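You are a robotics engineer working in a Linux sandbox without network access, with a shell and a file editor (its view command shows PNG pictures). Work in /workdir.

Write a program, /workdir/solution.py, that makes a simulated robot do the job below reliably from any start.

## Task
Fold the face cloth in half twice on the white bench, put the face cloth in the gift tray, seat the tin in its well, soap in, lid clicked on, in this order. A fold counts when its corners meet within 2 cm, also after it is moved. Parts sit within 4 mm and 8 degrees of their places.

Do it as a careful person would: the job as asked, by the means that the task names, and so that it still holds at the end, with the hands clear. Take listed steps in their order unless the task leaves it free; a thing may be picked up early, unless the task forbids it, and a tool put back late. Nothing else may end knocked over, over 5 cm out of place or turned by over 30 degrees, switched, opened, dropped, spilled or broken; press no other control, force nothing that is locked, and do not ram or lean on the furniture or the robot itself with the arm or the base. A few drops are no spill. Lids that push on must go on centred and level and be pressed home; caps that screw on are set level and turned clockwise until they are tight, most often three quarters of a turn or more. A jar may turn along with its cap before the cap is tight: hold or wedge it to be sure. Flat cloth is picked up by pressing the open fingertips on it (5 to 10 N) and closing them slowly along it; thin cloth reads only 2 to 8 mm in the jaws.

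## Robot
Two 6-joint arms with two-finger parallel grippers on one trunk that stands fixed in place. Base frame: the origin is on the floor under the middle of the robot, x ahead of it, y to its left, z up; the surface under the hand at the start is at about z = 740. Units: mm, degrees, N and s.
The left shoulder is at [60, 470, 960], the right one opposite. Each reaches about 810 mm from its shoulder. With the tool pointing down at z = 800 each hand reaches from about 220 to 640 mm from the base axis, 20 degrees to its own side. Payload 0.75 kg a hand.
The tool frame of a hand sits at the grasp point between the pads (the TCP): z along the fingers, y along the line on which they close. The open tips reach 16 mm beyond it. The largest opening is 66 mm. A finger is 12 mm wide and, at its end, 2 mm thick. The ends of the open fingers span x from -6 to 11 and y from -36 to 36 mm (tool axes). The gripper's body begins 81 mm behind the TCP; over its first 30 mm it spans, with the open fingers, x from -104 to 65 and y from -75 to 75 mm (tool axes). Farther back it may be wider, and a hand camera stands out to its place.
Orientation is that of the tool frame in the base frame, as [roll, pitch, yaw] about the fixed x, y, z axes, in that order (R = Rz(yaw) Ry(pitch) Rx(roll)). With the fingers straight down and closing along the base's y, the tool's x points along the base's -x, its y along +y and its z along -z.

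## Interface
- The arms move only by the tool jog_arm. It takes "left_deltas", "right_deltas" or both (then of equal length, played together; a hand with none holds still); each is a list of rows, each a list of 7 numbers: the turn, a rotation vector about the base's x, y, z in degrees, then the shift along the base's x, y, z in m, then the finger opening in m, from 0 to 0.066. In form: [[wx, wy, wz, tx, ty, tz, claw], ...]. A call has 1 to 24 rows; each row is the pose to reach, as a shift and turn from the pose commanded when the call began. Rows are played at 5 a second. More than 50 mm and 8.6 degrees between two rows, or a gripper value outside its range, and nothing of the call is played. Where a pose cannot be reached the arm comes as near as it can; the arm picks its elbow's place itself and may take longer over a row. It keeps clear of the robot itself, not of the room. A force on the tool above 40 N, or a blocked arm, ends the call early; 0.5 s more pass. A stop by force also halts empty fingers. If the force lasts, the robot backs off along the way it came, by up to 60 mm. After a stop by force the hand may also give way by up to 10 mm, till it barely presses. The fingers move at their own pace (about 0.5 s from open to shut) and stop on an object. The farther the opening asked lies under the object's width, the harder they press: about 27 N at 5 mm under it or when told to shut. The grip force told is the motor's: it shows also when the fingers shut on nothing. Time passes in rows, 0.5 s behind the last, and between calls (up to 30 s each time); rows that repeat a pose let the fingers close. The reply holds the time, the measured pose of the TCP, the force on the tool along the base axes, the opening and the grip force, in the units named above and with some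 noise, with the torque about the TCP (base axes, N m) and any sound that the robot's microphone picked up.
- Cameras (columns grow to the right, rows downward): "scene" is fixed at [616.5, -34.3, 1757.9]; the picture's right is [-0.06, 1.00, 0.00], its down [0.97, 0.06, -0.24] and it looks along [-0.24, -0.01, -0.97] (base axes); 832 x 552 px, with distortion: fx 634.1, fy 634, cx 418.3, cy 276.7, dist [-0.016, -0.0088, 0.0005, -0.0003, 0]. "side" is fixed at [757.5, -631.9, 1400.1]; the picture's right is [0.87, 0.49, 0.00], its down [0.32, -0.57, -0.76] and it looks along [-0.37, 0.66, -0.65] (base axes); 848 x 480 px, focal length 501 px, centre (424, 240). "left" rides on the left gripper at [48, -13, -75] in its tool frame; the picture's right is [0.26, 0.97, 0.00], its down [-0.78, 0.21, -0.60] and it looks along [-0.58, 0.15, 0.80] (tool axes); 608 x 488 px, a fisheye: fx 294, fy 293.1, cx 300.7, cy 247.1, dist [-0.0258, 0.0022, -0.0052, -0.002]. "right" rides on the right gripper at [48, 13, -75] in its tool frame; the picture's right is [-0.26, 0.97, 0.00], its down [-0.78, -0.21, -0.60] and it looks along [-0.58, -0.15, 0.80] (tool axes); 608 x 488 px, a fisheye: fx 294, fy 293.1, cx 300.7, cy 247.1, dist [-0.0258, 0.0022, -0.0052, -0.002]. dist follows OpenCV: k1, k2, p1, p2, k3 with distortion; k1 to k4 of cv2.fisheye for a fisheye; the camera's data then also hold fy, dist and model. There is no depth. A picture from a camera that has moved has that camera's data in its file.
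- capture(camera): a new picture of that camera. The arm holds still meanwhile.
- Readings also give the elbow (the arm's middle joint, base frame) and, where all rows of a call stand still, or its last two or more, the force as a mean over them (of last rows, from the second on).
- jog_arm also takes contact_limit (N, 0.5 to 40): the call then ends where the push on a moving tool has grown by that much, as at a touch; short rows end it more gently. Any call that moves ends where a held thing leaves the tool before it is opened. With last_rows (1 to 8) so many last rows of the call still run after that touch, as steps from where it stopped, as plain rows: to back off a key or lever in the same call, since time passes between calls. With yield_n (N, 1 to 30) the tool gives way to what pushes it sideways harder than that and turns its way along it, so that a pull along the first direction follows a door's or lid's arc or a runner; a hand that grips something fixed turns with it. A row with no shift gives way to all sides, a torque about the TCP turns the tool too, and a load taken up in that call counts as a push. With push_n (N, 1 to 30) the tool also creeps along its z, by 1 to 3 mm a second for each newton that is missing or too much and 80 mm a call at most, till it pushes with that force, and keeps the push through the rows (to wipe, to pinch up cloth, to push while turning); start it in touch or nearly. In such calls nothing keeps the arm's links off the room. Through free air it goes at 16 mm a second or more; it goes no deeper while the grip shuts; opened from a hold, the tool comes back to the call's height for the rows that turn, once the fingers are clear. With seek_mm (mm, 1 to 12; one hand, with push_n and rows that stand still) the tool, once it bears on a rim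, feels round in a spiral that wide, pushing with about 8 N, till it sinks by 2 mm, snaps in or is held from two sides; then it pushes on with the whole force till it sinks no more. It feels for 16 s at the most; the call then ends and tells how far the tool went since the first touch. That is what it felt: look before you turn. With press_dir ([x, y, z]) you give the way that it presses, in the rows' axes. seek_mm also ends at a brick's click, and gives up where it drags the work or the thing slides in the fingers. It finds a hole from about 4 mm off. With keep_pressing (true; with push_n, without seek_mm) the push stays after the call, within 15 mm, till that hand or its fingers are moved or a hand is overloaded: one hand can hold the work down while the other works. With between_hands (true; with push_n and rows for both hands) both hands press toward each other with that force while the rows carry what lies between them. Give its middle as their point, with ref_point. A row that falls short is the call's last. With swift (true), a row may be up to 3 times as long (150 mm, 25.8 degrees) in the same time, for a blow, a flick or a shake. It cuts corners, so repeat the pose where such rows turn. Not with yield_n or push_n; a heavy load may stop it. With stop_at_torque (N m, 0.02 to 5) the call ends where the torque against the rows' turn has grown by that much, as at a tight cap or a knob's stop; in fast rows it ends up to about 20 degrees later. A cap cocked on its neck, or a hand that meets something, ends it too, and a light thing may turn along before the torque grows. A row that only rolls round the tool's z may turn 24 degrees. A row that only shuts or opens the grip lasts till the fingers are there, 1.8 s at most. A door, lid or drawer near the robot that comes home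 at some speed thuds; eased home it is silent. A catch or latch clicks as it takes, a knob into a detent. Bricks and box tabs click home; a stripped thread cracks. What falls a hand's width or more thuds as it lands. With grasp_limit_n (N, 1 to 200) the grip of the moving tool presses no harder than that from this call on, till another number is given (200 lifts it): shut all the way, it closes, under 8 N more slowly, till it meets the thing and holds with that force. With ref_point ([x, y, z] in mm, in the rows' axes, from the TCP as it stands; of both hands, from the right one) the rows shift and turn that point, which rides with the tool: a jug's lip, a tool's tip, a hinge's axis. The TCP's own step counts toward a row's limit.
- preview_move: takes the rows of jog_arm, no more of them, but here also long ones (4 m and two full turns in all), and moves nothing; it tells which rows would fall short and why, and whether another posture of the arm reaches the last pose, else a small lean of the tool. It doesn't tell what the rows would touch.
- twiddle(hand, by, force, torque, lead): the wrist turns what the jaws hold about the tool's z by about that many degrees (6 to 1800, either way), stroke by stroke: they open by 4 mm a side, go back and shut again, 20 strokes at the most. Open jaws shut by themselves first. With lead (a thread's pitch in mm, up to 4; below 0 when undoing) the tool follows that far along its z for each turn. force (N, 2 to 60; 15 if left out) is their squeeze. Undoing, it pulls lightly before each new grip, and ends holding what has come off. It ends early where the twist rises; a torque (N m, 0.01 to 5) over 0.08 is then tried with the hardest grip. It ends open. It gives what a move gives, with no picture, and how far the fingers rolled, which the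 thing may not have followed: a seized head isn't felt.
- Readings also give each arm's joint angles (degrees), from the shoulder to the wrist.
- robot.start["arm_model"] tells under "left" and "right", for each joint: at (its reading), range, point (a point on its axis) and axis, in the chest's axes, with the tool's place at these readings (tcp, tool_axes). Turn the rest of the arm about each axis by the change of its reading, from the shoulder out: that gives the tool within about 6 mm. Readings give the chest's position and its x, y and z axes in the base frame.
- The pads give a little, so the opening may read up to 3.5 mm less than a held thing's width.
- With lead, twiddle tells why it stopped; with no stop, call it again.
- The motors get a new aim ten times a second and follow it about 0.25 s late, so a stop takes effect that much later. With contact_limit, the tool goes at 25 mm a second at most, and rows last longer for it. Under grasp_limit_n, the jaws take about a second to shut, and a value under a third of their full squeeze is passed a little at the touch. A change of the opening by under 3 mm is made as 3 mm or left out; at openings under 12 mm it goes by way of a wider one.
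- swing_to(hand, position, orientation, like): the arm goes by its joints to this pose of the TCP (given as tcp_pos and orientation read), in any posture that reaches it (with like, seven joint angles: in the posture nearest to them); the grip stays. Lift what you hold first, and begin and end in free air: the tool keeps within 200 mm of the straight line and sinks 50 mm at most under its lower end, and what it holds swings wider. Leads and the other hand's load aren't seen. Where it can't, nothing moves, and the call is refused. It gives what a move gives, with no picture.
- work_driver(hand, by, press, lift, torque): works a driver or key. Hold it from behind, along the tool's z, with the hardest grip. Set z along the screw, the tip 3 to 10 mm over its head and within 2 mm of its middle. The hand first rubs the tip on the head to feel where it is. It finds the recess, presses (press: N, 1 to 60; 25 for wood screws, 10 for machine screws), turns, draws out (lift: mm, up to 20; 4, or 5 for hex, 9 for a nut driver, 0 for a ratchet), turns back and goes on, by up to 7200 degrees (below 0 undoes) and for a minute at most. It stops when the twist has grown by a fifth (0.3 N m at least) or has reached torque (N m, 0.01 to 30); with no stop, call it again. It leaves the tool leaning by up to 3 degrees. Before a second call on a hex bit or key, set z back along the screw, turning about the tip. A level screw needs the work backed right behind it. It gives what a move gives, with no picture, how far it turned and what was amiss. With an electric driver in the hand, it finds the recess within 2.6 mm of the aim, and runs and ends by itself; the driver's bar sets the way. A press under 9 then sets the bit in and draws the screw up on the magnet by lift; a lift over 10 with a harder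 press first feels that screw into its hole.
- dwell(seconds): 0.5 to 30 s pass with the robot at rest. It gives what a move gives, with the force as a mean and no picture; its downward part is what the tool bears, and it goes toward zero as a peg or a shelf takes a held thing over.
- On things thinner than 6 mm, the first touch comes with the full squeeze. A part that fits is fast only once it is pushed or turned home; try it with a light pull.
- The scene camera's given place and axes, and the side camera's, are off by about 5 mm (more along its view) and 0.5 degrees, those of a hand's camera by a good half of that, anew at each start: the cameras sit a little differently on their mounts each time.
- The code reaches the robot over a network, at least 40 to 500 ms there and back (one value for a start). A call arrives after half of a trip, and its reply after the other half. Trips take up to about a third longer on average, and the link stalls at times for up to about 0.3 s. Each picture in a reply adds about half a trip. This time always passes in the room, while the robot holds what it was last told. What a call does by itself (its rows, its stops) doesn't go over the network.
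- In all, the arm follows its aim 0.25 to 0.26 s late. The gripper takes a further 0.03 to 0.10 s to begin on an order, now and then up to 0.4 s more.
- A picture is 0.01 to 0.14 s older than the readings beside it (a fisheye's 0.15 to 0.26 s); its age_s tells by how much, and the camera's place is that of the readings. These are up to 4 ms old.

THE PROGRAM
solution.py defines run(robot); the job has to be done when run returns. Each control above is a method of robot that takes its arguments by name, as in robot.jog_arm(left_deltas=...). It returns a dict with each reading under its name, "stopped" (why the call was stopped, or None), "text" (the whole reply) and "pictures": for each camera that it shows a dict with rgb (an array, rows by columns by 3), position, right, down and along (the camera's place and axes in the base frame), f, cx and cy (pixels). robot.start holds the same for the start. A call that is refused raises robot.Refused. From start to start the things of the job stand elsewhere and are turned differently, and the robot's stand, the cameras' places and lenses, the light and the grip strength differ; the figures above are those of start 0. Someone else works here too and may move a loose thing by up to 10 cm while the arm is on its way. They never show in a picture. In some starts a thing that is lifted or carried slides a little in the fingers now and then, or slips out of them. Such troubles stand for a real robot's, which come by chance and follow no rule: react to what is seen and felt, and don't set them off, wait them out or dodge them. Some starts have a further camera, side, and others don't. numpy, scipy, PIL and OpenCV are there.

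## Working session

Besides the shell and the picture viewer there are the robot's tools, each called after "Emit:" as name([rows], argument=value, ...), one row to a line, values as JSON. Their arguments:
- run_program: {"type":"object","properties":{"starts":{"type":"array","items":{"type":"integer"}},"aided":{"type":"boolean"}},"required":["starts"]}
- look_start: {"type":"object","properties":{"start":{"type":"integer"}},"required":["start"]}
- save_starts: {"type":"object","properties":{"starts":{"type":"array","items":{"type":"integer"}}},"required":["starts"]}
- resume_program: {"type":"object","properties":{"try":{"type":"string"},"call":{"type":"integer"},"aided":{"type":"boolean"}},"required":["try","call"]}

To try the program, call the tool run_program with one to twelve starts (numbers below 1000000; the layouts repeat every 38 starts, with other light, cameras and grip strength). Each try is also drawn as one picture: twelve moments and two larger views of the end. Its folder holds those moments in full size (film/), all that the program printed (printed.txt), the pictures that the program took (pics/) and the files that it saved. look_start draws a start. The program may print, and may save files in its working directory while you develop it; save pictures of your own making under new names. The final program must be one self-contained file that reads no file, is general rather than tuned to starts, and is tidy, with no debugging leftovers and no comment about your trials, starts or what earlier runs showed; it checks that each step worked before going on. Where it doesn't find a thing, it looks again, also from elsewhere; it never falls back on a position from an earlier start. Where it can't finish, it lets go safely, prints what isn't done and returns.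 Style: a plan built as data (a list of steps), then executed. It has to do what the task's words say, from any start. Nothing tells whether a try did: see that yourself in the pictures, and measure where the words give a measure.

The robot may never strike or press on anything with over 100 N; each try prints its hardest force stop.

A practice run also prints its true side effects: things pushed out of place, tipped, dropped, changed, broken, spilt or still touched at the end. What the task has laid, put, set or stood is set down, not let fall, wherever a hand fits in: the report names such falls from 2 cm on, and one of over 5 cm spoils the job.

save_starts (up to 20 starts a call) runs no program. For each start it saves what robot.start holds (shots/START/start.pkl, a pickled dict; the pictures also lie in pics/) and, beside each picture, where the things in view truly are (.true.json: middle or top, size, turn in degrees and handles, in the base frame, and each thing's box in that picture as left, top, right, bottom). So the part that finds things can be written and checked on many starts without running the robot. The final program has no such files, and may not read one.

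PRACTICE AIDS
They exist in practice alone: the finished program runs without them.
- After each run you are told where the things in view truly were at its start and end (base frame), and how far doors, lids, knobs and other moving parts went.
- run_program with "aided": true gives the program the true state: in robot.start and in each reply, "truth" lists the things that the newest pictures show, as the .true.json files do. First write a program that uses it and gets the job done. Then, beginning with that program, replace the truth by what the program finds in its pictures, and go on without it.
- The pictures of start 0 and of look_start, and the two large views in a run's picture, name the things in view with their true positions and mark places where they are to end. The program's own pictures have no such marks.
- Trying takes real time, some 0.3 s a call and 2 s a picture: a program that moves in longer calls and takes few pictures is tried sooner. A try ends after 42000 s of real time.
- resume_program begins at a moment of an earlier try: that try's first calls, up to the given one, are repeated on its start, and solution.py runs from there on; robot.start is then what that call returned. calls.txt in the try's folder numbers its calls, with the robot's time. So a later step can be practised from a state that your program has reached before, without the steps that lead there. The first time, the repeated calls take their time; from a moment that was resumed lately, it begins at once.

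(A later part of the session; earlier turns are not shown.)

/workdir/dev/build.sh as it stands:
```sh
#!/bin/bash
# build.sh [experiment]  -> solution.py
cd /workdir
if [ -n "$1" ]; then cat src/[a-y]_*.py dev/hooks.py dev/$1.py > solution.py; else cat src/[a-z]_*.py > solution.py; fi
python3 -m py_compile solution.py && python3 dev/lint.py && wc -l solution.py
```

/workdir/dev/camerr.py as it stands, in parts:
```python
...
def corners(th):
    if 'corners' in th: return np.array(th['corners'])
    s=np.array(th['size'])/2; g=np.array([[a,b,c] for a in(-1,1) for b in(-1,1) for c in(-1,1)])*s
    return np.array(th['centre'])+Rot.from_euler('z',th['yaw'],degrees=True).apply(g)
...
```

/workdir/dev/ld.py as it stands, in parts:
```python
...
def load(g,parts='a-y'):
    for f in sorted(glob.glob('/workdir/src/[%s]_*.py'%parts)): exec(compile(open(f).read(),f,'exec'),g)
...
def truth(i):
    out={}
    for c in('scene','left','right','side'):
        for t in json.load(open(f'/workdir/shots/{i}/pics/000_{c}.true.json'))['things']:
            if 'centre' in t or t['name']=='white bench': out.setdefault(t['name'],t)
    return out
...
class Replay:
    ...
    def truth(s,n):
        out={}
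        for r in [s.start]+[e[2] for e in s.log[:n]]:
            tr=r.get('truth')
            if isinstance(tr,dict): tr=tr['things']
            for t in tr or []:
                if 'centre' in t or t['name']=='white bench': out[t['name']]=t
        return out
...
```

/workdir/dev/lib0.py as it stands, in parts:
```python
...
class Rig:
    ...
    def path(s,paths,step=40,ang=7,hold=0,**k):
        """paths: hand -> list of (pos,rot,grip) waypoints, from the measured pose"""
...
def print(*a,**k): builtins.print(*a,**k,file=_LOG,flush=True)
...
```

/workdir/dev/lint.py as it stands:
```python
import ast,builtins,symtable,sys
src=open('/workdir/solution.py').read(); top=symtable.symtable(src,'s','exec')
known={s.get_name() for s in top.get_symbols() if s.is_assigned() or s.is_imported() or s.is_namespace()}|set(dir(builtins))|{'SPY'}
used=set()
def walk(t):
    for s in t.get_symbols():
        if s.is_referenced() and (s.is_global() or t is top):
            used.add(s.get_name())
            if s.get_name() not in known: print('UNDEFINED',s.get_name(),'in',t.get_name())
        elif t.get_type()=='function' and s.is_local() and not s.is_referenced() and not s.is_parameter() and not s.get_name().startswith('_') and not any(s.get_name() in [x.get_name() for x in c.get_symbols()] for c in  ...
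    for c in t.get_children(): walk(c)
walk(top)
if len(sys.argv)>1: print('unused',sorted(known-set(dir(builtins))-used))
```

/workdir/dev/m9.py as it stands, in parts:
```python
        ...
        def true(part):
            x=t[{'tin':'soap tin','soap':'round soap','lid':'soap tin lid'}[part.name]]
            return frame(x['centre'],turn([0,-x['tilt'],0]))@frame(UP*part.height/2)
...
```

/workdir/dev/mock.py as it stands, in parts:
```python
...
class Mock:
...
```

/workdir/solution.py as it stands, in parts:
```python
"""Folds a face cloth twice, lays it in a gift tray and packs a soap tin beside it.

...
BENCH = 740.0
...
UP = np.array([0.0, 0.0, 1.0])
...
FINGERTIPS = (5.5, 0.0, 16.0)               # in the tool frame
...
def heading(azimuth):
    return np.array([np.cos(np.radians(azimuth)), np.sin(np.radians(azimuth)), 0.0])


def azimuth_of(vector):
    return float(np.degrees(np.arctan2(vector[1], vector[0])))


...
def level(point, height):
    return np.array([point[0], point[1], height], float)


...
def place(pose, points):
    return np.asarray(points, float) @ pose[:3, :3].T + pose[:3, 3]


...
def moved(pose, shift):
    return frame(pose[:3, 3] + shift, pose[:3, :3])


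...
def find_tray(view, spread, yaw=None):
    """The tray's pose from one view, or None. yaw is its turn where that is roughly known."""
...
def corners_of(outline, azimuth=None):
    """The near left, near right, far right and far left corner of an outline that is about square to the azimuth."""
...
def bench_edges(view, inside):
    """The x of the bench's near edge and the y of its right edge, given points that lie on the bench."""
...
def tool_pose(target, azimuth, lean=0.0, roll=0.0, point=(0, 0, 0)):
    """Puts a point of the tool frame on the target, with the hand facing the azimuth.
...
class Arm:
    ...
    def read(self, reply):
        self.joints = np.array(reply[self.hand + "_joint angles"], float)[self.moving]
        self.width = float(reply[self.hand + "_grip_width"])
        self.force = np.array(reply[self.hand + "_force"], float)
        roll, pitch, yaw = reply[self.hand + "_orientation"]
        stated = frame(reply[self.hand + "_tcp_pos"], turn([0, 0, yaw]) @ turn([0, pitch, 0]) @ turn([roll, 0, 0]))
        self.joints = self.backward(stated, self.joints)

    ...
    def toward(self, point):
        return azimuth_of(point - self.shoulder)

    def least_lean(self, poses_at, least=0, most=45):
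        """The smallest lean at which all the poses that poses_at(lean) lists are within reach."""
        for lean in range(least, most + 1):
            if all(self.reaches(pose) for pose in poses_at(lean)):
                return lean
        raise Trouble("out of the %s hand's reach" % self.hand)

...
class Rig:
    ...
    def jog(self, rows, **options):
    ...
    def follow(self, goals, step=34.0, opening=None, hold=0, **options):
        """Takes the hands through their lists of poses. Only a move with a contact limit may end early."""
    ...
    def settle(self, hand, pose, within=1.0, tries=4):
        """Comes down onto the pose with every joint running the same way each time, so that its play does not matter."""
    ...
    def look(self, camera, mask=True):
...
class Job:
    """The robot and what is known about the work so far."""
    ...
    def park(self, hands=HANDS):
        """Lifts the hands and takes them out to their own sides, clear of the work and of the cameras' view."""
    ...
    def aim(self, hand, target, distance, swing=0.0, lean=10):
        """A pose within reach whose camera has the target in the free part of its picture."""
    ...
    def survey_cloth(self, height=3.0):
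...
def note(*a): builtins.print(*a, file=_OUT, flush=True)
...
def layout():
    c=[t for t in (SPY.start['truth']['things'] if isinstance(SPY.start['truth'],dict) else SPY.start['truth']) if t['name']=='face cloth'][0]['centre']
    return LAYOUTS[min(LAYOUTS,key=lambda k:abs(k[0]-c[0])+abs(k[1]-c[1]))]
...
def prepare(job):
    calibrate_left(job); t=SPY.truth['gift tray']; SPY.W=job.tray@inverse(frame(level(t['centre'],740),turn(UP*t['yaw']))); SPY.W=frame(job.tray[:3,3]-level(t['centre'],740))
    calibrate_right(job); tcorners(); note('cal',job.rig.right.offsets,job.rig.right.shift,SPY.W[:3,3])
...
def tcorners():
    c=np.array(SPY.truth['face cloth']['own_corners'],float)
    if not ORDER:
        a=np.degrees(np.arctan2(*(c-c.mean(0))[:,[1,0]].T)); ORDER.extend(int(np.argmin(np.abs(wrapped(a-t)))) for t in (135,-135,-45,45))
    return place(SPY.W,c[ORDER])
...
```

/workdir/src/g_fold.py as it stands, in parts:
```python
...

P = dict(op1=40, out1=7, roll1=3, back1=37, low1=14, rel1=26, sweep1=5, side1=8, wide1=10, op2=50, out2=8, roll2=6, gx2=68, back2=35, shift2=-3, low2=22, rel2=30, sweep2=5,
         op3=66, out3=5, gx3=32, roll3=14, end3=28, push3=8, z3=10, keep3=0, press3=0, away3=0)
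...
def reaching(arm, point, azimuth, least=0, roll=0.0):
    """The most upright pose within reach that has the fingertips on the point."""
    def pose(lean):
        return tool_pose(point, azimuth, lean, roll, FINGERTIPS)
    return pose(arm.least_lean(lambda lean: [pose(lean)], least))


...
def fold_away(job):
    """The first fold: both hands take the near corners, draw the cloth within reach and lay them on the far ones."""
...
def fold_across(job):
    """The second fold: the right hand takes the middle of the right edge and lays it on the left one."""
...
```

View /workdir/dev/img/a.png

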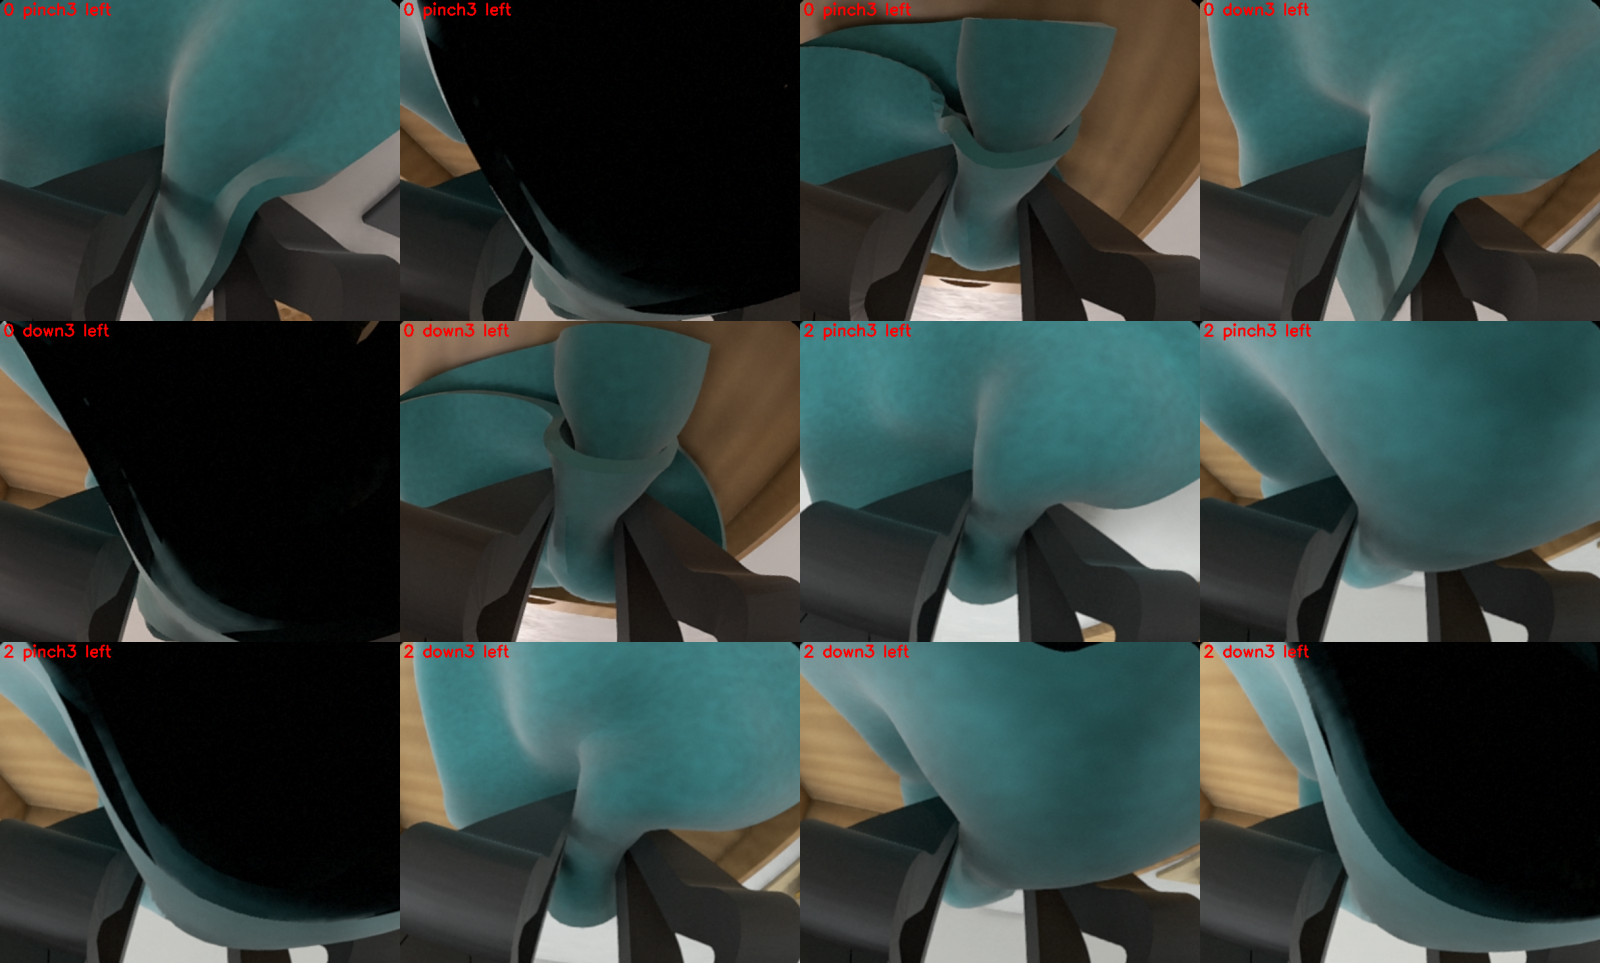

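View /workdir/runs/017_start0/film.png

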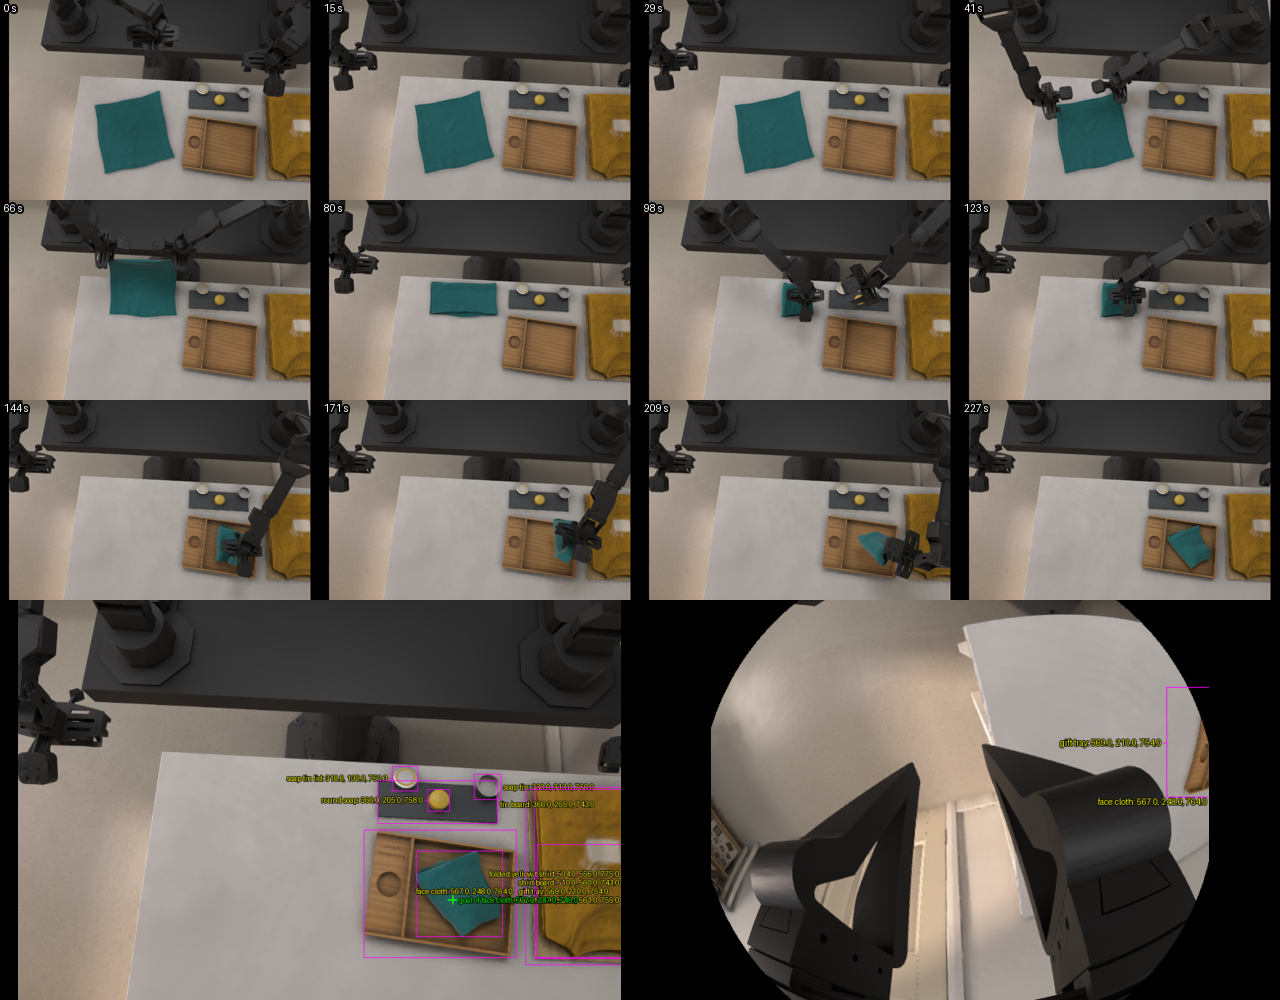

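```bash
cd /workdir; sed -i 's/back1=37/back1=35/; s/gx2=68, back2=35, shift2=-3/gx2=71, back2=38, shift2=-1/' src/g_fold.py
cat > dev/x10.py <<'EOF'
def probe(job,tag,data=None):
    rig=job.rig
    for c in {'pinch3':['left','right'],'over3':['left'],'down3':['left'],'carried':['left']}.get(tag,[]): rig.look(c)
    c=tcorners(); tips={h:a.tips for h,a in rig.arms.items()}
    SPY.extra.setdefault('probe',[]).append((tag,len(SPY.log),c,tips,{h:a.width for h,a in rig.arms.items()},data,SPY.truth['face cloth']['top_z'],dict(P)))
    note('##',tag,c.round().tolist(),tips,data)
    if tag in('fold2','end'): print('=%d'%np.linalg.norm(c[:,None,:2]-c[:,:2],axis=2).max(),end=' ')
def push(job,hand,force,rows):
    arm=job.rig.arms[hand]
    slant=np.radians(np.clip(75-np.linalg.norm((arm.tips-arm.shoulder)[:2])/15,0,45))
    d=-UP*np.cos(slant)-heading(arm.toward(arm.tips))*np.sin(slant)
    return job.rig.jog({hand:rows},push_n=float(max(force*np.cos(slant),1)),press_dir=d.tolist(),grasp_limit_n=200)
def squeeze(job,home):
    rig,arm=job.rig,job.rig.right
    outline=job.survey_cloth(10.0); corners=corners_of(outline); probe(job,'fold2',corners)
    az=azimuth_of(corners[3]-corners[1]); D=heading(az); c=tcorners()
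    tip=level(c.mean(0),BENCH); point=tip-D*P['d']; goal=level(home,BENCH)-D*P['d']; L=100
    st=[point,point+UP*50-D*10,point+UP*200-D*15]+[goal-D*b+UP*h for b,h in((110,200),(100,140),(65,92),(28,50),(8,20),(0,4))]
    lean=arm.least_lean(lambda l:[tool_pose(p,az,l,0,FINGERTIPS) for p in st])
    grip,*path=[reaching(arm,p,az,lean) for p in st]
    rig.follow({'right':[moved(grip,UP*90)],'left':[job.aim('left',level(home,BENCH+45)-D*40,215,0,44)]},opening=66)
    rig.settle('right',moved(grip,UP*30),within=1.2,tries=3)
    rig.follow({'right':[moved(grip,UP*P['z'])]},step=5,hold=1)
    for _ in range(4):
        h=arm.pose[2,3]; push(job,'right',P['push'],[[0.]*6+[.066]]*3)
        if h-arm.pose[2,3]<1.5: break
    probe(job,'touch3',az)
    push(job,'right',P['push'],[[0.]*3+[*map(float,-D*P['fwd']*min((1-k)/.6,1)/1000),k*.066] for k in(1,.92,.84,.76,.68,.6,.52,.44,.36,.2,0)])
    probe(job,'pinch3',az)
    rig.follow({'right':path[:2]},step=15,hold=1); probe(job,'over3')
    rig.follow({'right':path[2:]},step=15,hold=1); probe(job,'down3',az)
    w=arm.width; push(job,'right',3,[[0.]*6+[float(w+(66-w)*k)/1000] for k in(.1,.25,.4,.55,.7,.85,.999,.999)])
    rig.follow({'right':[moved(arm.pose,UP*30+D*P['away']),moved(arm.pose,UP*130)]},step=15); probe(job,'carried')
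VARIANTS=[dict(d=25),dict(d=34,push=7,z=4),dict(d=43,push=10,z=4),dict(d=24,fwd=10)]
STARTS=[0,2,9,12,5,13,15,26,31,33,21,17]
def experiment(job):
    k=STARTS.index(layout()); P.update(push=3,fwd=0,z=1,away=0); base=dict(P)
    prepare(job); fold_away(job); fold_across(job); job.survey_cloth(); home=tcorners().mean(0)+[15,-25,0]
    for cycle in range(3):
        v=(k+cycle*(1+k//4))%4; P.update(base); P.update(VARIANTS[v],variant=v)
        squeeze(job,home)
    job.park(); job.rig.look('scene'); probe(job,'end')
EOF
cat > dev/m10.py <<'EOF'
import sys,json,traceback; sys.path.insert(0,'/workdir/dev'); from mock import *
import os; os.chdir('/tmp')
G={}; exec(open('/workdir/solution.py').read(),G); globals().update({k:v for k,v in G.items() if k[0]!='_'})
G['probe']=G['note']=lambda *a,**k:None
def rect(c,w,h,az=0):
    P=[c+heading(az)*a*w/2+heading(az+90)*b*h/2 for a,b in((-1,1),(-1,-1),(1,-1),(1,1),(-1,1))]
    return np.vstack([np.linspace(p,q,int(np.linalg.norm(q-p)),endpoint=False) for p,q in zip(P,P[1:])])
for n in map(int,sys.argv[1:]) if sys.argv[1:] else STARTS:
    m=Mock(G,n); job=Job(m)
    try:
        job.park(); job.scene=job.rig.look('scene'); job.tray=find_tray(job.scene,[15,15,8,.5,.5,5]).pose
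        T=json.load(open('/workdir/shots/%d/pics/000_scene.true.json'%n))['things']
        pts=np.vstack([np.array(t['centre'])-[0,30,0] for t in T if 'centre' in t and t['name'] in('soap tin','soap tin lid','round soap')]+[np.array(t['centre'])-[0,135,0] for t in T if 'centre' in t and t['name']=='tin board']+[place(job.tray,(151,-111,0))])
        C=np.array([t for t in T if t['name']=='face cloth'][0]['own_corners'],float); o0=rect(C.mean(0),303,303,(azimuth_of(C[1]-C[0])+45)%90-45)
        e,r=bench_edges(job.scene,o0); ll=max(min(20,pts[:,1].min()-30),r+320); far=max(e+190,460)
        o2=rect(np.array([far-76,ll-76,743]),152,152); G['tcorners']=lambda:np.array([[far,ll,750.]]*4)
        job.survey_cloth=lambda h=3,o=o2:(job.park(),o)[1]; P.update(push=3,fwd=0,z=1,away=0); P.update(VARIANTS[0])
        squeeze(job,np.array([far+15,ll-25,740.]))
        print('%d:%d,%d'%(n,e,ll),m.worst[:1] or '',end=' ')
    except Exception: print('\n',n,[l.strip()[17:60] for l in traceback.format_exc().split("\n") if "line" in l][1:3],traceback.format_exc().split('\n')[-2])
EOF
dev/build.sh x10; python3 dev/m10.py
```

```text
1412 solution.py
0:270,20 [(2, 'left', 0, 2, -53, 10, [341.0, 127.0, 918.0])] 2:276,20 [(2, 'left', 0, 2, -54, 10, [346.0, 124.0, 918.0])] 9:230,20 [(2, 'left', 0, 2, -51, 14, [341.0, 149.0, 922.0])] 12:268,20 [(2, 'left', 0, 2, -53, 10, [341.0, 127.0, 918.0])] 5:326,20 [(2, 'left', 0, 2, -61, 12, [385.0, 118.0, 918.0])] 13:222,20 [(2, 'left', 0, 2, -53, 10, [341.0, 127.0, 918.0])] 15:274,10 [(2, 'left', 0, 2, -55, 11, [345.0, 119.0, 918.0])] 26:274,20 [(2, 'left', 0, 2, -53, 10, [344.0, 125.0, 918.0])] 31:232,20 [(2, 'left', 0, 2, -51, 14, [341.0, 149.0, 922.0])] 33:268,20 [(2, 'left', 0, 2, -53, 10, [341.0, 127.0, 918.0])] 21:276,34 [(2, 'left', 0, 2, -50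, 14, [344.0, 159.0, 921.0])] 17:232,-20 [(2, 'left', 0, 2, -59, 12, [346.0, 95.0, 918.0])] 
```

```bash
cd /workdir; sed -i 's/-D\*40,215,0,44)/-D*30,250,0,34)/' dev/x10.py; dev/build.sh x10; python3 dev/m10.py
```

```text
1412 solution.py
0:270,20  2:276,20  9:230,20  12:268,20  5:326,20  13:222,20  15:274,10  26:274,20  31:232,20  33:268,20  21:276,34  17:232,-20  
```

Emit:
run_program(starts=[0,2,9,12,5,13,15,26,31,33,21,17], aided=true)

```text
start 0: the program ran to its end; ended at 232 s after 112 calls; force stops 0; side effects: none; picture: runs/025_start0/film.png
truly, at the start (base frame, mm): face cloth middle [528.0, -172.0, 743.0], its own corners [[333.0, -66.0, 743.0], [420.0, -355.0, 743.0], [712.0, -274.0, 743.0], [626.0, 15.0, 743.0]], 100% lying open; white bench top [680.0, 190.0, 740.0], turned -90.0 degrees; gift tray top [572.0, 247.0, 745.0], turned -95.0 degrees; gift tray middle [569.0, 210.0, 754.0], turned -95.0 degrees; soap tin middle [330.0, 313.0, 760.0], turned -129.0 degrees; round soap middle [366.0, 205.0, 758.0], turned 90.0 degrees; soap tin lid middle [318.0, 130.0, 752.0], turned -172.0 degrees; tin board middle [366.0, 205.0, 743.0], turned -90.0 degrees; folded yellow t-shirt middle [504.0, 556.0, 775.0], turned -89.0 degrees
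truly, at the end (base frame, mm): face cloth middle [396.0, -109.0, 759.0], its own corners [[465.0, -35.0, 769.0], [450.0, -27.0, 775.0], [454.0, -35.0, 786.0], [459.0, -42.0, 750.0]], 23% lying open; white bench top [680.0, 190.0, 740.0], turned -90.0 degrees; gift tray top [572.0, 247.0, 745.0], turned -95.0 degrees; gift tray middle [569.0, 210.0, 754.0], turned -95.0 degrees; soap tin middle [330.0, 313.0, 760.0], turned -129.0 degrees; round soap middle [366.0, 205.0, 758.0], turned 90.0 degrees; soap tin lid middle [318.0, 130.0, 752.0], turned -172.0 degrees; folded yellow t-shirt middle [504.0, 556.0, 775.0], turned -89.0 degrees; folded yellow t-shirt middle [521.0, 561.0, 755.0], turned -91.0 degrees; shirt board middle [510.0, 560.0, 743.0], turned -90.0 degrees; tin board middle [366.0, 205.0, 743.0], turned -90.0 degrees
=12 =10 =12 =17

start 2: the program ran to its end; ended at 230 s after 114 calls; force stops 0; side effects: none; picture: runs/025_start2/film.png
truly, at the start (base frame, mm): face cloth middle [535.0, -55.0, 743.0], its own corners [[354.0, 73.0, 743.0], [406.0, -224.0, 743.0], [706.0, -178.0, 743.0], [654.0, 119.0, 743.0]], 100% lying open; white bench top [680.0, 290.0, 740.0], turned -90.0 degrees; gift tray top [560.0, 337.0, 745.0], turned -95.0 degrees; gift tray middle [557.0, 300.0, 754.0], turned -95.0 degrees; soap tin middle [366.0, 395.0, 760.0], turned 90.0 degrees; round soap middle [366.0, 305.0, 758.0], turned 90.0 degrees; soap tin lid middle [340.0, 192.0, 752.0], turned 126.0 degrees; tin board middle [366.0, 305.0, 743.0], turned -90.0 degrees; folded yellow t-shirt middle [503.0, 656.0, 775.0], turned -89.0 degrees; folded yellow t-shirt middle [520.0, 661.0, 755.0], turned -91.0 degrees; shirt board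 middle [510.0, 660.0, 743.0], turned -90.0 degrees
truly, at the end (base frame, mm): face cloth middle [396.0, -87.0, 757.0], its own corners [[468.0, -20.0, 751.0], [465.0, -13.0, 752.0], [479.0, -21.0, 768.0], [465.0, -36.0, 744.0]], 26% lying open; white bench top [680.0, 290.0, 740.0], turned -90.0 degrees; gift tray top [560.0, 337.0, 745.0], turned -95.0 degrees; gift tray middle [557.0, 300.0, 754.0], turned -95.0 degrees; soap tin middle [366.0, 395.0, 760.0], turned 90.0 degrees; round soap middle [366.0, 305.0, 758.0], turned 90.0 degrees; soap tin lid middle [340.0, 192.0, 752.0], turned 126.0 degrees; tin board middle [366.0, 305.0, 743.0], turned -90.0 degrees; folded yellow t-shirt middle [503.0, 656.0, 775.0], turned -89.0 degrees; folded yellow t-shirt middle [520.0, 661.0, 755.0], turned -91.0 degrees; shirt board middle [510.0, 660.0, 743.0], turned -90.0 degrees
=11 =21 =24 =23

start 9: the program ran to its end; ended at 248 s after 120 calls; force stops 0; side effects: none; picture: runs/025_start9/film.png
truly, at the start (base frame, mm): face cloth middle [456.0, -69.0, 743.0], its own corners [[299.0, 87.0, 743.0], [300.0, -215.0, 743.0], [604.0, -219.0, 743.0], [602.0, 83.0, 743.0]], 100% lying open; white bench top [630.0, 290.0, 740.0], turned -90.0 degrees; gift tray top [520.0, 356.0, 745.0], turned -91.0 degrees; gift tray middle [519.0, 318.0, 754.0], turned -91.0 degrees; soap tin middle [289.0, 445.0, 759.0], turned -29.0 degrees; round soap middle [316.0, 305.0, 758.0], turned 90.0 degrees; soap tin lid middle [274.0, 185.0, 751.0], turned -123.0 degrees; tin board middle [316.0, 305.0, 743.0], turned -90.0 degrees; folded yellow t-shirt middle [453.0, 656.0, 775.0], turned -89.0 degrees; folded yellow t-shirt middle [470.0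, 661.0, 755.0], turned -91.0 degrees; shirt board middle [460.0, 660.0, 743.0], turned -90.0 degrees
truly, at the end (base frame, mm): face cloth middle [391.0, -61.0, 756.0], its own corners [[492.0, 1.0, 756.0], [466.0, 27.0, 745.0], [479.0, 19.0, 753.0], [411.0, -167.0, 743.0]], 30% lying open; white bench top [630.0, 290.0, 740.0], turned -90.0 degrees; gift tray top [520.0, 356.0, 745.0], turned -91.0 degrees; gift tray middle [519.0, 318.0, 754.0], turned -91.0 degrees; soap tin middle [289.0, 445.0, 759.0], turned -29.0 degrees; round soap middle [316.0, 305.0, 758.0], turned 90.0 degrees; soap tin lid middle [274.0, 185.0, 751.0], turned -123.0 degrees; folded yellow t-shirt middle [453.0, 656.0, 775.0], turned -89.0 degrees; tin board middle [316.0, 305.0, 743.0], turned -90.0 degrees; folded yellow t-shirt middle [470.0, 661.0, 755.0], turned -91.0 degrees; shirt board middle [460.0, 660.0, 743.0], turned -90.0 degrees
=14 =128 =173 =201

start 12: the program ran to its end; ended at 229 s after 116 calls; force stops 0; side effects: none; picture: runs/025_start12/film.png
truly, at the start (base frame, mm): face cloth middle [496.0, -126.0, 743.0], its own corners [[314.0, 1.0, 743.0], [368.0, -296.0, 743.0], [668.0, -248.0, 743.0], [614.0, 49.0, 743.0]], 100% lying open; white bench top [680.0, 240.0, 740.0], turned -90.0 degrees; gift tray top [584.0, 296.0, 745.0], turned -96.0 degrees; gift tray middle [580.0, 259.0, 754.0], turned -96.0 degrees; soap tin middle [366.0, 345.0, 760.0], turned 90.0 degrees; round soap middle [366.0, 255.0, 758.0], turned 90.0 degrees; soap tin lid middle [332.0, 175.0, 752.0], turned -69.0 degrees; tin board middle [366.0, 255.0, 743.0], turned -90.0 degrees; folded yellow t-shirt middle [504.0, 606.0, 775.0], turned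 -89.0 degrees; folded yellow t-shirt middle [521.0, 611.0, 755.0], turned -91.0 degrees; shirt board middle [510.0, 610.0, 743.0], turned -90.0 degrees
truly, at the end (base frame, mm): face cloth middle [384.0, -82.0, 757.0], its own corners [[457.0, -10.0, 758.0], [454.0, -11.0, 764.0], [467.0, -30.0, 762.0], [445.0, -13.0, 743.0]], 25% lying open; white bench top [680.0, 240.0, 740.0], turned -90.0 degrees; gift tray top [584.0, 296.0, 745.0], turned -96.0 degrees; gift tray middle [580.0, 259.0, 754.0], turned -96.0 degrees; soap tin middle [366.0, 345.0, 760.0], turned 90.0 degrees; round soap middle [366.0, 255.0, 758.0], turned 90.0 degrees; soap tin lid middle [332.0, 175.0, 752.0], turned -69.0 degrees; folded yellow t-shirt middle [504.0, 606.0, 775.0], turned -89.0 degrees; folded yellow t-shirt middle [521.0, 611.0, 755.0], turned -91.0 degrees; shirt board middle [510.0, 610.0, 743.0], turned -90.0 degrees; tin board middle [366.0, 255.0, 743.0], turned -90.0 degrees
=13 =13 =17 =27

start 5: the program ran to its end; ended at 226 s after 116 calls; force stops 0; side effects: none; picture: runs/025_start5/film.png
truly, at the start (base frame, mm): face cloth middle [569.0, -114.0, 743.0], its own corners [[411.0, 41.0, 743.0], [414.0, -261.0, 743.0], [718.0, -263.0, 743.0], [714.0, 39.0, 743.0]], 100% lying open; white bench top [730.0, 290.0, 740.0], turned -90.0 degrees; gift tray top [622.0, 327.0, 745.0], turned -88.0 degrees; gift tray middle [623.0, 290.0, 754.0], turned -88.0 degrees; soap tin middle [409.0, 383.0, 760.0], turned 87.0 degrees; round soap middle [404.0, 293.0, 758.0], turned 87.0 degrees; soap tin lid middle [399.0, 203.0, 752.0], turned 87.0 degrees; tin board middle [404.0, 293.0, 743.0], turned -93.0 degrees
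truly, at the end (base frame, mm): face cloth middle [450.0, -93.0, 761.0], its own corners [[522.0, -25.0, 758.0], [516.0, -15.0, 765.0], [524.0, -25.0, 774.0], [499.0, -27.0, 743.0]], 23% lying open; white bench top [730.0, 290.0, 740.0], turned -90.0 degrees; gift tray top [622.0, 327.0, 745.0], turned -88.0 degrees; gift tray middle [623.0, 290.0, 754.0], turned -88.0 degrees; soap tin middle [409.0, 383.0, 760.0], turned 87.0 degrees; round soap middle [404.0, 293.0, 758.0], turned 87.0 degrees; soap tin lid middle [399.0, 203.0, 752.0], turned 87.0 degrees; tin board middle [404.0, 293.0, 743.0], turned -93.0 degrees; folded yellow t-shirt middle [553.0, 656.0, 775.0], turned -89.0 degrees; folded yellow t-shirt middle [570.0, 661.0, 755.0], turned -91.0 degrees; shirt board middle [560.0, 660.0, 743.0], turned -90.0 degrees
=12 =13 =22 =25

start 13: the program ran to its end; ended at 265 s after 118 calls; force stops 0; side effects: none; picture: runs/025_start13/film.png
truly, at the start (base frame, mm): face cloth middle [450.0, -85.0, 743.0], its own corners [[250.0, 11.0, 743.0], [351.0, -273.0, 743.0], [639.0, -177.0, 743.0], [538.0, 107.0, 743.0]], 100% lying open; white bench top [630.0, 290.0, 740.0], turned -90.0 degrees; gift tray top [538.0, 345.0, 745.0], turned -96.0 degrees; gift tray middle [534.0, 308.0, 754.0], turned -96.0 degrees; soap tin middle [283.0, 389.0, 760.0], turned 67.0 degrees; round soap middle [313.0, 313.0, 758.0], turned 89.0 degrees; soap tin lid middle [292.0, 196.0, 752.0], turned 141.0 degrees; tin board middle [313.0, 313.0, 743.0], turned -91.0 degrees; folded yellow t-shirt middle [453.0, 656.0, 775.0], turned -89.0 degrees
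truly, at the end (base frame, mm): face cloth middle [383.0, -78.0, 762.0], its own corners [[451.0, -21.0, 770.0], [447.0, -14.0, 743.0], [453.0, -2.0, 769.0], [448.0, -30.0, 749.0]], 23% lying open; white bench top [630.0, 290.0, 740.0], turned -90.0 degrees; gift tray top [538.0, 345.0, 745.0], turned -96.0 degrees; gift tray middle [534.0, 308.0, 754.0], turned -96.0 degrees; soap tin middle [283.0, 389.0, 760.0], turned 67.0 degrees; round soap middle [313.0, 313.0, 758.0], turned 89.0 degrees; soap tin lid middle [292.0, 196.0, 752.0], turned 141.0 degrees; tin board middle [313.0, 313.0, 743.0], turned -91.0 degrees; folded yellow t-shirt middle [453.0, 656.0, 775.0], turned -89.0 degrees; folded yellow t-shirt middle [470.0, 661.0, 755.0], turned -91.0 degrees; shirt board middle [460.0, 660.0, 743.0], turned -90.0 degrees
=17 =37 =25 =28

start 15: the program ran to its end; ended at 241 s after 119 calls; force stops 0; side effects: none; picture: runs/025_start15/film.png
truly, at the start (base frame, mm): face cloth middle [480.0, -226.0, 743.0], its own corners [[315.0, -78.0, 743.0], [332.0, -380.0, 743.0], [636.0, -368.0, 743.0], [618.0, -66.0, 743.0]], 100% lying open; white bench top [680.0, 190.0, 740.0], turned -90.0 degrees; gift tray top [572.0, 248.0, 745.0], turned -85.0 degrees; gift tray middle [575.0, 211.0, 754.0], turned -85.0 degrees; soap tin middle [332.0, 336.0, 760.0], turned -1.0 degrees; round soap middle [349.0, 231.0, 758.0], turned 88.0 degrees; soap tin lid middle [347.0, 141.0, 752.0], turned 88.0 degrees; tin board middle [349.0, 231.0, 743.0], turned -92.0 degrees; folded yellow t-shirt middle [503.0, 556.0, 775.0], turned -89.0 degrees; folded yellow t-shirt middle [520.0, 561.0, 755.0], turned -91.0 degrees
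truly, at the end (base frame, mm): face cloth middle [403.0, -96.0, 762.0], its own corners [[461.0, -15.0, 766.0], [463.0, -11.0, 773.0], [474.0, -22.0, 780.0], [461.0, -39.0, 747.0]], 23% lying open; white bench top [680.0, 190.0, 740.0], turned -90.0 degrees; gift tray top [572.0, 248.0, 745.0], turned -85.0 degrees; gift tray middle [575.0, 211.0, 754.0], turned -85.0 degrees; soap tin middle [332.0, 336.0, 760.0], turned -1.0 degrees; round soap middle [349.0, 231.0, 758.0], turned 88.0 degrees; soap tin lid middle [347.0, 141.0, 752.0], turned 88.0 degrees; folded yellow t-shirt middle [503.0, 556.0, 775.0], turned -89.0 degrees; folded yellow t-shirt middle [520.0, 561.0, 755.0], turned -91.0 degrees; shirt board middle [510.0, 560.0, 743.0], turned -90.0 degrees; tin board middle [349.0, 231.0, 743.0], turned -92.0 degrees
=12 =16 =19 =28

start 26: the program ran to its end; ended at 230 s after 116 calls; force stops 0; side effects: none; picture: runs/025_start26/film.png
truly, at the start (base frame, mm): face cloth middle [521.0, -64.0, 743.0], its own corners [[360.0, 88.0, 743.0], [369.0, -214.0, 743.0], [673.0, -210.0, 743.0], [663.0, 92.0, 743.0]], 100% lying open; white bench top [680.0, 290.0, 740.0], turned -90.0 degrees; gift tray top [568.0, 325.0, 745.0], turned -91.0 degrees; gift tray middle [567.0, 288.0, 754.0], turned -91.0 degrees; soap tin middle [337.0, 445.0, 760.0], turned -170.0 degrees; round soap middle [355.0, 335.0, 758.0], turned 90.0 degrees; soap tin lid middle [335.0, 206.0, 752.0], turned -51.0 degrees; tin board middle [355.0, 335.0, 743.0], turned -90.0 degrees; folded yellow t-shirt middle [503.0, 656.0, 775.0], turned -89.0 degrees
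truly, at the end (base frame, mm): face cloth middle [400.0, -85.0, 761.0], its own corners [[470.0, -16.0, 762.0], [463.0, -14.0, 758.0], [461.0, -10.0, 771.0], [468.0, -34.0, 758.0]], 23% lying open; white bench top [680.0, 290.0, 740.0], turned -90.0 degrees; gift tray top [568.0, 325.0, 745.0], turned -91.0 degrees; gift tray middle [567.0, 288.0, 754.0], turned -91.0 degrees; soap tin middle [337.0, 445.0, 760.0], turned -170.0 degrees; round soap middle [355.0, 335.0, 758.0], turned 90.0 degrees; soap tin lid middle [335.0, 206.0, 752.0], turned -51.0 degrees; tin board middle [355.0, 335.0, 743.0], turned -90.0 degrees; folded yellow t-shirt middle [503.0, 656.0, 775.0], turned -89.0 degrees; folded yellow t-shirt middle [520.0, 661.0, 755.0], turned -91.0 degrees; shirt board middle [510.0, 660.0, 743.0], turned -90.0 degrees
=11 =15 =23 =25

start 31: the program ran to its end; ended at 265 s after 115 calls; force stops 0; side effects: none; picture: runs/025_start31/film.png
truly, at the start (base frame, mm): face cloth middle [434.0, -138.0, 743.0], its own corners [[293.0, 33.0, 743.0], [265.0, -268.0, 743.0], [566.0, -302.0, 743.0], [594.0, -1.0, 743.0]], 100% lying open; white bench top [630.0, 240.0, 740.0], turned -90.0 degrees; gift tray top [518.0, 281.0, 745.0], turned -93.0 degrees; gift tray middle [516.0, 243.0, 754.0], turned -93.0 degrees; soap tin middle [284.0, 339.0, 760.0], turned 95.0 degrees; round soap middle [307.0, 265.0, 758.0], turned 86.0 degrees; soap tin lid middle [301.0, 175.0, 752.0], turned 86.0 degrees; tin board middle [307.0, 265.0, 743.0], turned -94.0 degrees; folded yellow t-shirt middle [453.0, 606.0, 775.0], turned -89.0 degrees; folded yellow t-shirt middle [470.0, 611.0, 755.0], turned -91.0 degrees; shirt board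 middle [460.0, 610.0, 743.0], turned -90.0 degrees
truly, at the end (base frame, mm): face cloth middle [385.0, -104.0, 760.0], its own corners [[452.0, -35.0, 761.0], [442.0, -24.0, 757.0], [455.0, -27.0, 773.0], [448.0, -51.0, 754.0]], 24% lying open; white bench top [630.0, 240.0, 740.0], turned -90.0 degrees; gift tray top [518.0, 281.0, 745.0], turned -93.0 degrees; gift tray middle [516.0, 243.0, 754.0], turned -93.0 degrees; soap tin middle [284.0, 339.0, 760.0], turned 95.0 degrees; round soap middle [307.0, 265.0, 758.0], turned 86.0 degrees; soap tin lid middle [301.0, 175.0, 752.0], turned 86.0 degrees; folded yellow t-shirt middle [453.0, 606.0, 775.0], turned -89.0 degrees; folded yellow t-shirt middle [470.0, 611.0, 755.0], turned -91.0 degrees; shirt board middle [460.0, 610.0, 743.0], turned -90.0 degrees; tin board middle [307.0, 265.0, 743.0], turned -94.0 degrees
=13 =13 =20 =27

start 33: the program ran to its end; ended at 227 s after 121 calls; force stops 0; side effects: none; picture: runs/025_start33/film.png
truly, at the start (base frame, mm): face cloth middle [501.0, -93.0, 743.0], its own corners [[333.0, 51.0, 743.0], [356.0, -250.0, 743.0], [660.0, -232.0, 743.0], [635.0, 69.0, 743.0]], 100% lying open; white bench top [680.0, 290.0, 740.0], turned -90.0 degrees; gift tray top [561.0, 332.0, 745.0], turned -86.0 degrees; gift tray middle [564.0, 294.0, 754.0], turned -86.0 degrees; soap tin middle [341.0, 411.0, 760.0], turned -123.0 degrees; round soap middle [348.0, 309.0, 758.0], turned 87.0 degrees; soap tin lid middle [343.0, 219.0, 752.0], turned 87.0 degrees; tin board middle [348.0, 309.0, 743.0], turned -93.0 degrees; folded yellow t-shirt middle [504.0, 656.0, 775.0], turned -89.0 degrees; folded yellow t-shirt middle [521.0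, 661.0, 755.0], turned -91.0 degrees; shirt board middle [510.0, 660.0, 743.0], turned -90.0 degrees
truly, at the end (base frame, mm): face cloth middle [405.0, -91.0, 759.0], its own corners [[476.0, -25.0, 749.0], [476.0, -21.0, 755.0], [489.0, -32.0, 767.0], [472.0, -42.0, 743.0]], 24% lying open; white bench top [680.0, 290.0, 740.0], turned -90.0 degrees; gift tray top [561.0, 332.0, 745.0], turned -86.0 degrees; gift tray middle [564.0, 294.0, 754.0], turned -86.0 degrees; soap tin middle [341.0, 411.0, 760.0], turned -123.0 degrees; round soap middle [348.0, 309.0, 758.0], turned 87.0 degrees; soap tin lid middle [343.0, 219.0, 752.0], turned 87.0 degrees; tin board middle [348.0, 309.0, 743.0], turned -93.0 degrees; folded yellow t-shirt middle [504.0, 656.0, 775.0], turned -89.0 degrees; folded yellow t-shirt middle [521.0, 661.0, 755.0], turned -91.0 degrees; shirt board middle [510.0, 660.0, 743.0], turned -90.0 degrees
=13 =19 =22 =21

start 21: the program ran to its end; ended at 233 s after 116 calls; force stops 0; side effects: none; picture: runs/025_start21/film.png
truly, at the start (base frame, mm): face cloth middle [504.0, -21.0, 743.0], its own corners [[371.0, 157.0, 743.0], [328.0, -142.0, 743.0], [628.0, -191.0, 743.0], [671.0, 108.0, 743.0]], 100% lying open; white bench top [680.0, 340.0, 740.0], turned -90.0 degrees; gift tray top [582.0, 378.0, 745.0], turned -105.0 degrees; gift tray middle [573.0, 342.0, 754.0], turned -105.0 degrees; soap tin middle [313.0, 427.0, 759.0], turned -143.0 degrees; round soap middle [361.0, 349.0, 758.0], turned 91.0 degrees; soap tin lid middle [306.0, 267.0, 751.0], turned -110.0 degrees; tin board middle [361.0, 349.0, 743.0], turned -89.0 degrees
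truly, at the end (base frame, mm): face cloth middle [392.0, -33.0, 755.0], its own corners [[501.0, 3.0, 750.0], [504.0, 23.0, 752.0], [492.0, 33.0, 765.0], [362.0, -165.0, 743.0]], 34% lying open; white bench top [680.0, 340.0, 740.0], turned -90.0 degrees; gift tray top [582.0, 378.0, 745.0], turned -105.0 degrees; gift tray middle [573.0, 342.0, 754.0], turned -105.0 degrees; soap tin middle [313.0, 427.0, 759.0], turned -143.0 degrees; round soap middle [361.0, 349.0, 758.0], turned 91.0 degrees; soap tin lid middle [306.0, 267.0, 751.0], turned -110.0 degrees; tin board middle [361.0, 349.0, 743.0], turned -89.0 degrees; folded yellow t-shirt middle [503.0, 706.0, 775.0], turned -89.0 degrees; folded yellow t-shirt middle [520.0, 711.0, 755.0], turned -91.0 degrees; shirt board middle [510.0, 710.0, 743.0], turned -90.0 degrees
=15 =134 =220 =236

start 17: the program ran to its end; ended at 217 s after 115 calls; force stops 0; side effects: none; picture: runs/025_start17/film.png
truly, at the start (base frame, mm): face cloth middle [486.0, -248.0, 743.0], its own corners [[281.0, -165.0, 743.0], [399.0, -442.0, 743.0], [681.0, -328.0, 743.0], [562.0, -51.0, 743.0]], 100% lying open; white bench top [630.0, 140.0, 740.0], turned -90.0 degrees; gift tray top [530.0, 193.0, 745.0], turned -90.0 degrees; gift tray middle [530.0, 156.0, 754.0], turned -90.0 degrees; soap tin middle [291.0, 289.0, 760.0], turned -168.0 degrees; round soap middle [316.0, 155.0, 758.0], turned 90.0 degrees; soap tin lid middle [300.0, 79.0, 752.0], turned -33.0 degrees; tin board middle [316.0, 155.0, 743.0], turned -90.0 degrees; folded yellow t-shirt middle [454.0, 506.0, 775.0], turned -89.0 degrees; folded yellow t-shirt middle [471.0, 511.0, 755.0], turned -91.0 degrees; shirt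 board middle [460.0, 510.0, 743.0], turned -90.0 degrees
truly, at the end (base frame, mm): face cloth middle [394.0, -135.0, 760.0], its own corners [[460.0, -60.0, 754.0], [458.0, -60.0, 760.0], [469.0, -72.0, 758.0], [445.0, -70.0, 745.0]], 22% lying open; white bench top [630.0, 140.0, 740.0], turned -90.0 degrees; gift tray top [530.0, 193.0, 745.0], turned -90.0 degrees; gift tray middle [530.0, 156.0, 754.0], turned -90.0 degrees; soap tin middle [291.0, 289.0, 760.0], turned -168.0 degrees; round soap middle [316.0, 155.0, 758.0], turned 90.0 degrees; soap tin lid middle [300.0, 79.0, 752.0], turned -33.0 degrees; folded yellow t-shirt middle [454.0, 506.0, 775.0], turned -89.0 degrees; folded yellow t-shirt middle [471.0, 511.0, 755.0], turned -91.0 degrees; shirt board middle [460.0, 510.0, 743.0], turned -90.0 degrees; tin board middle [316.0, 155.0, 743.0], turned -90.0 degrees
=9 =14 =28 =24
```

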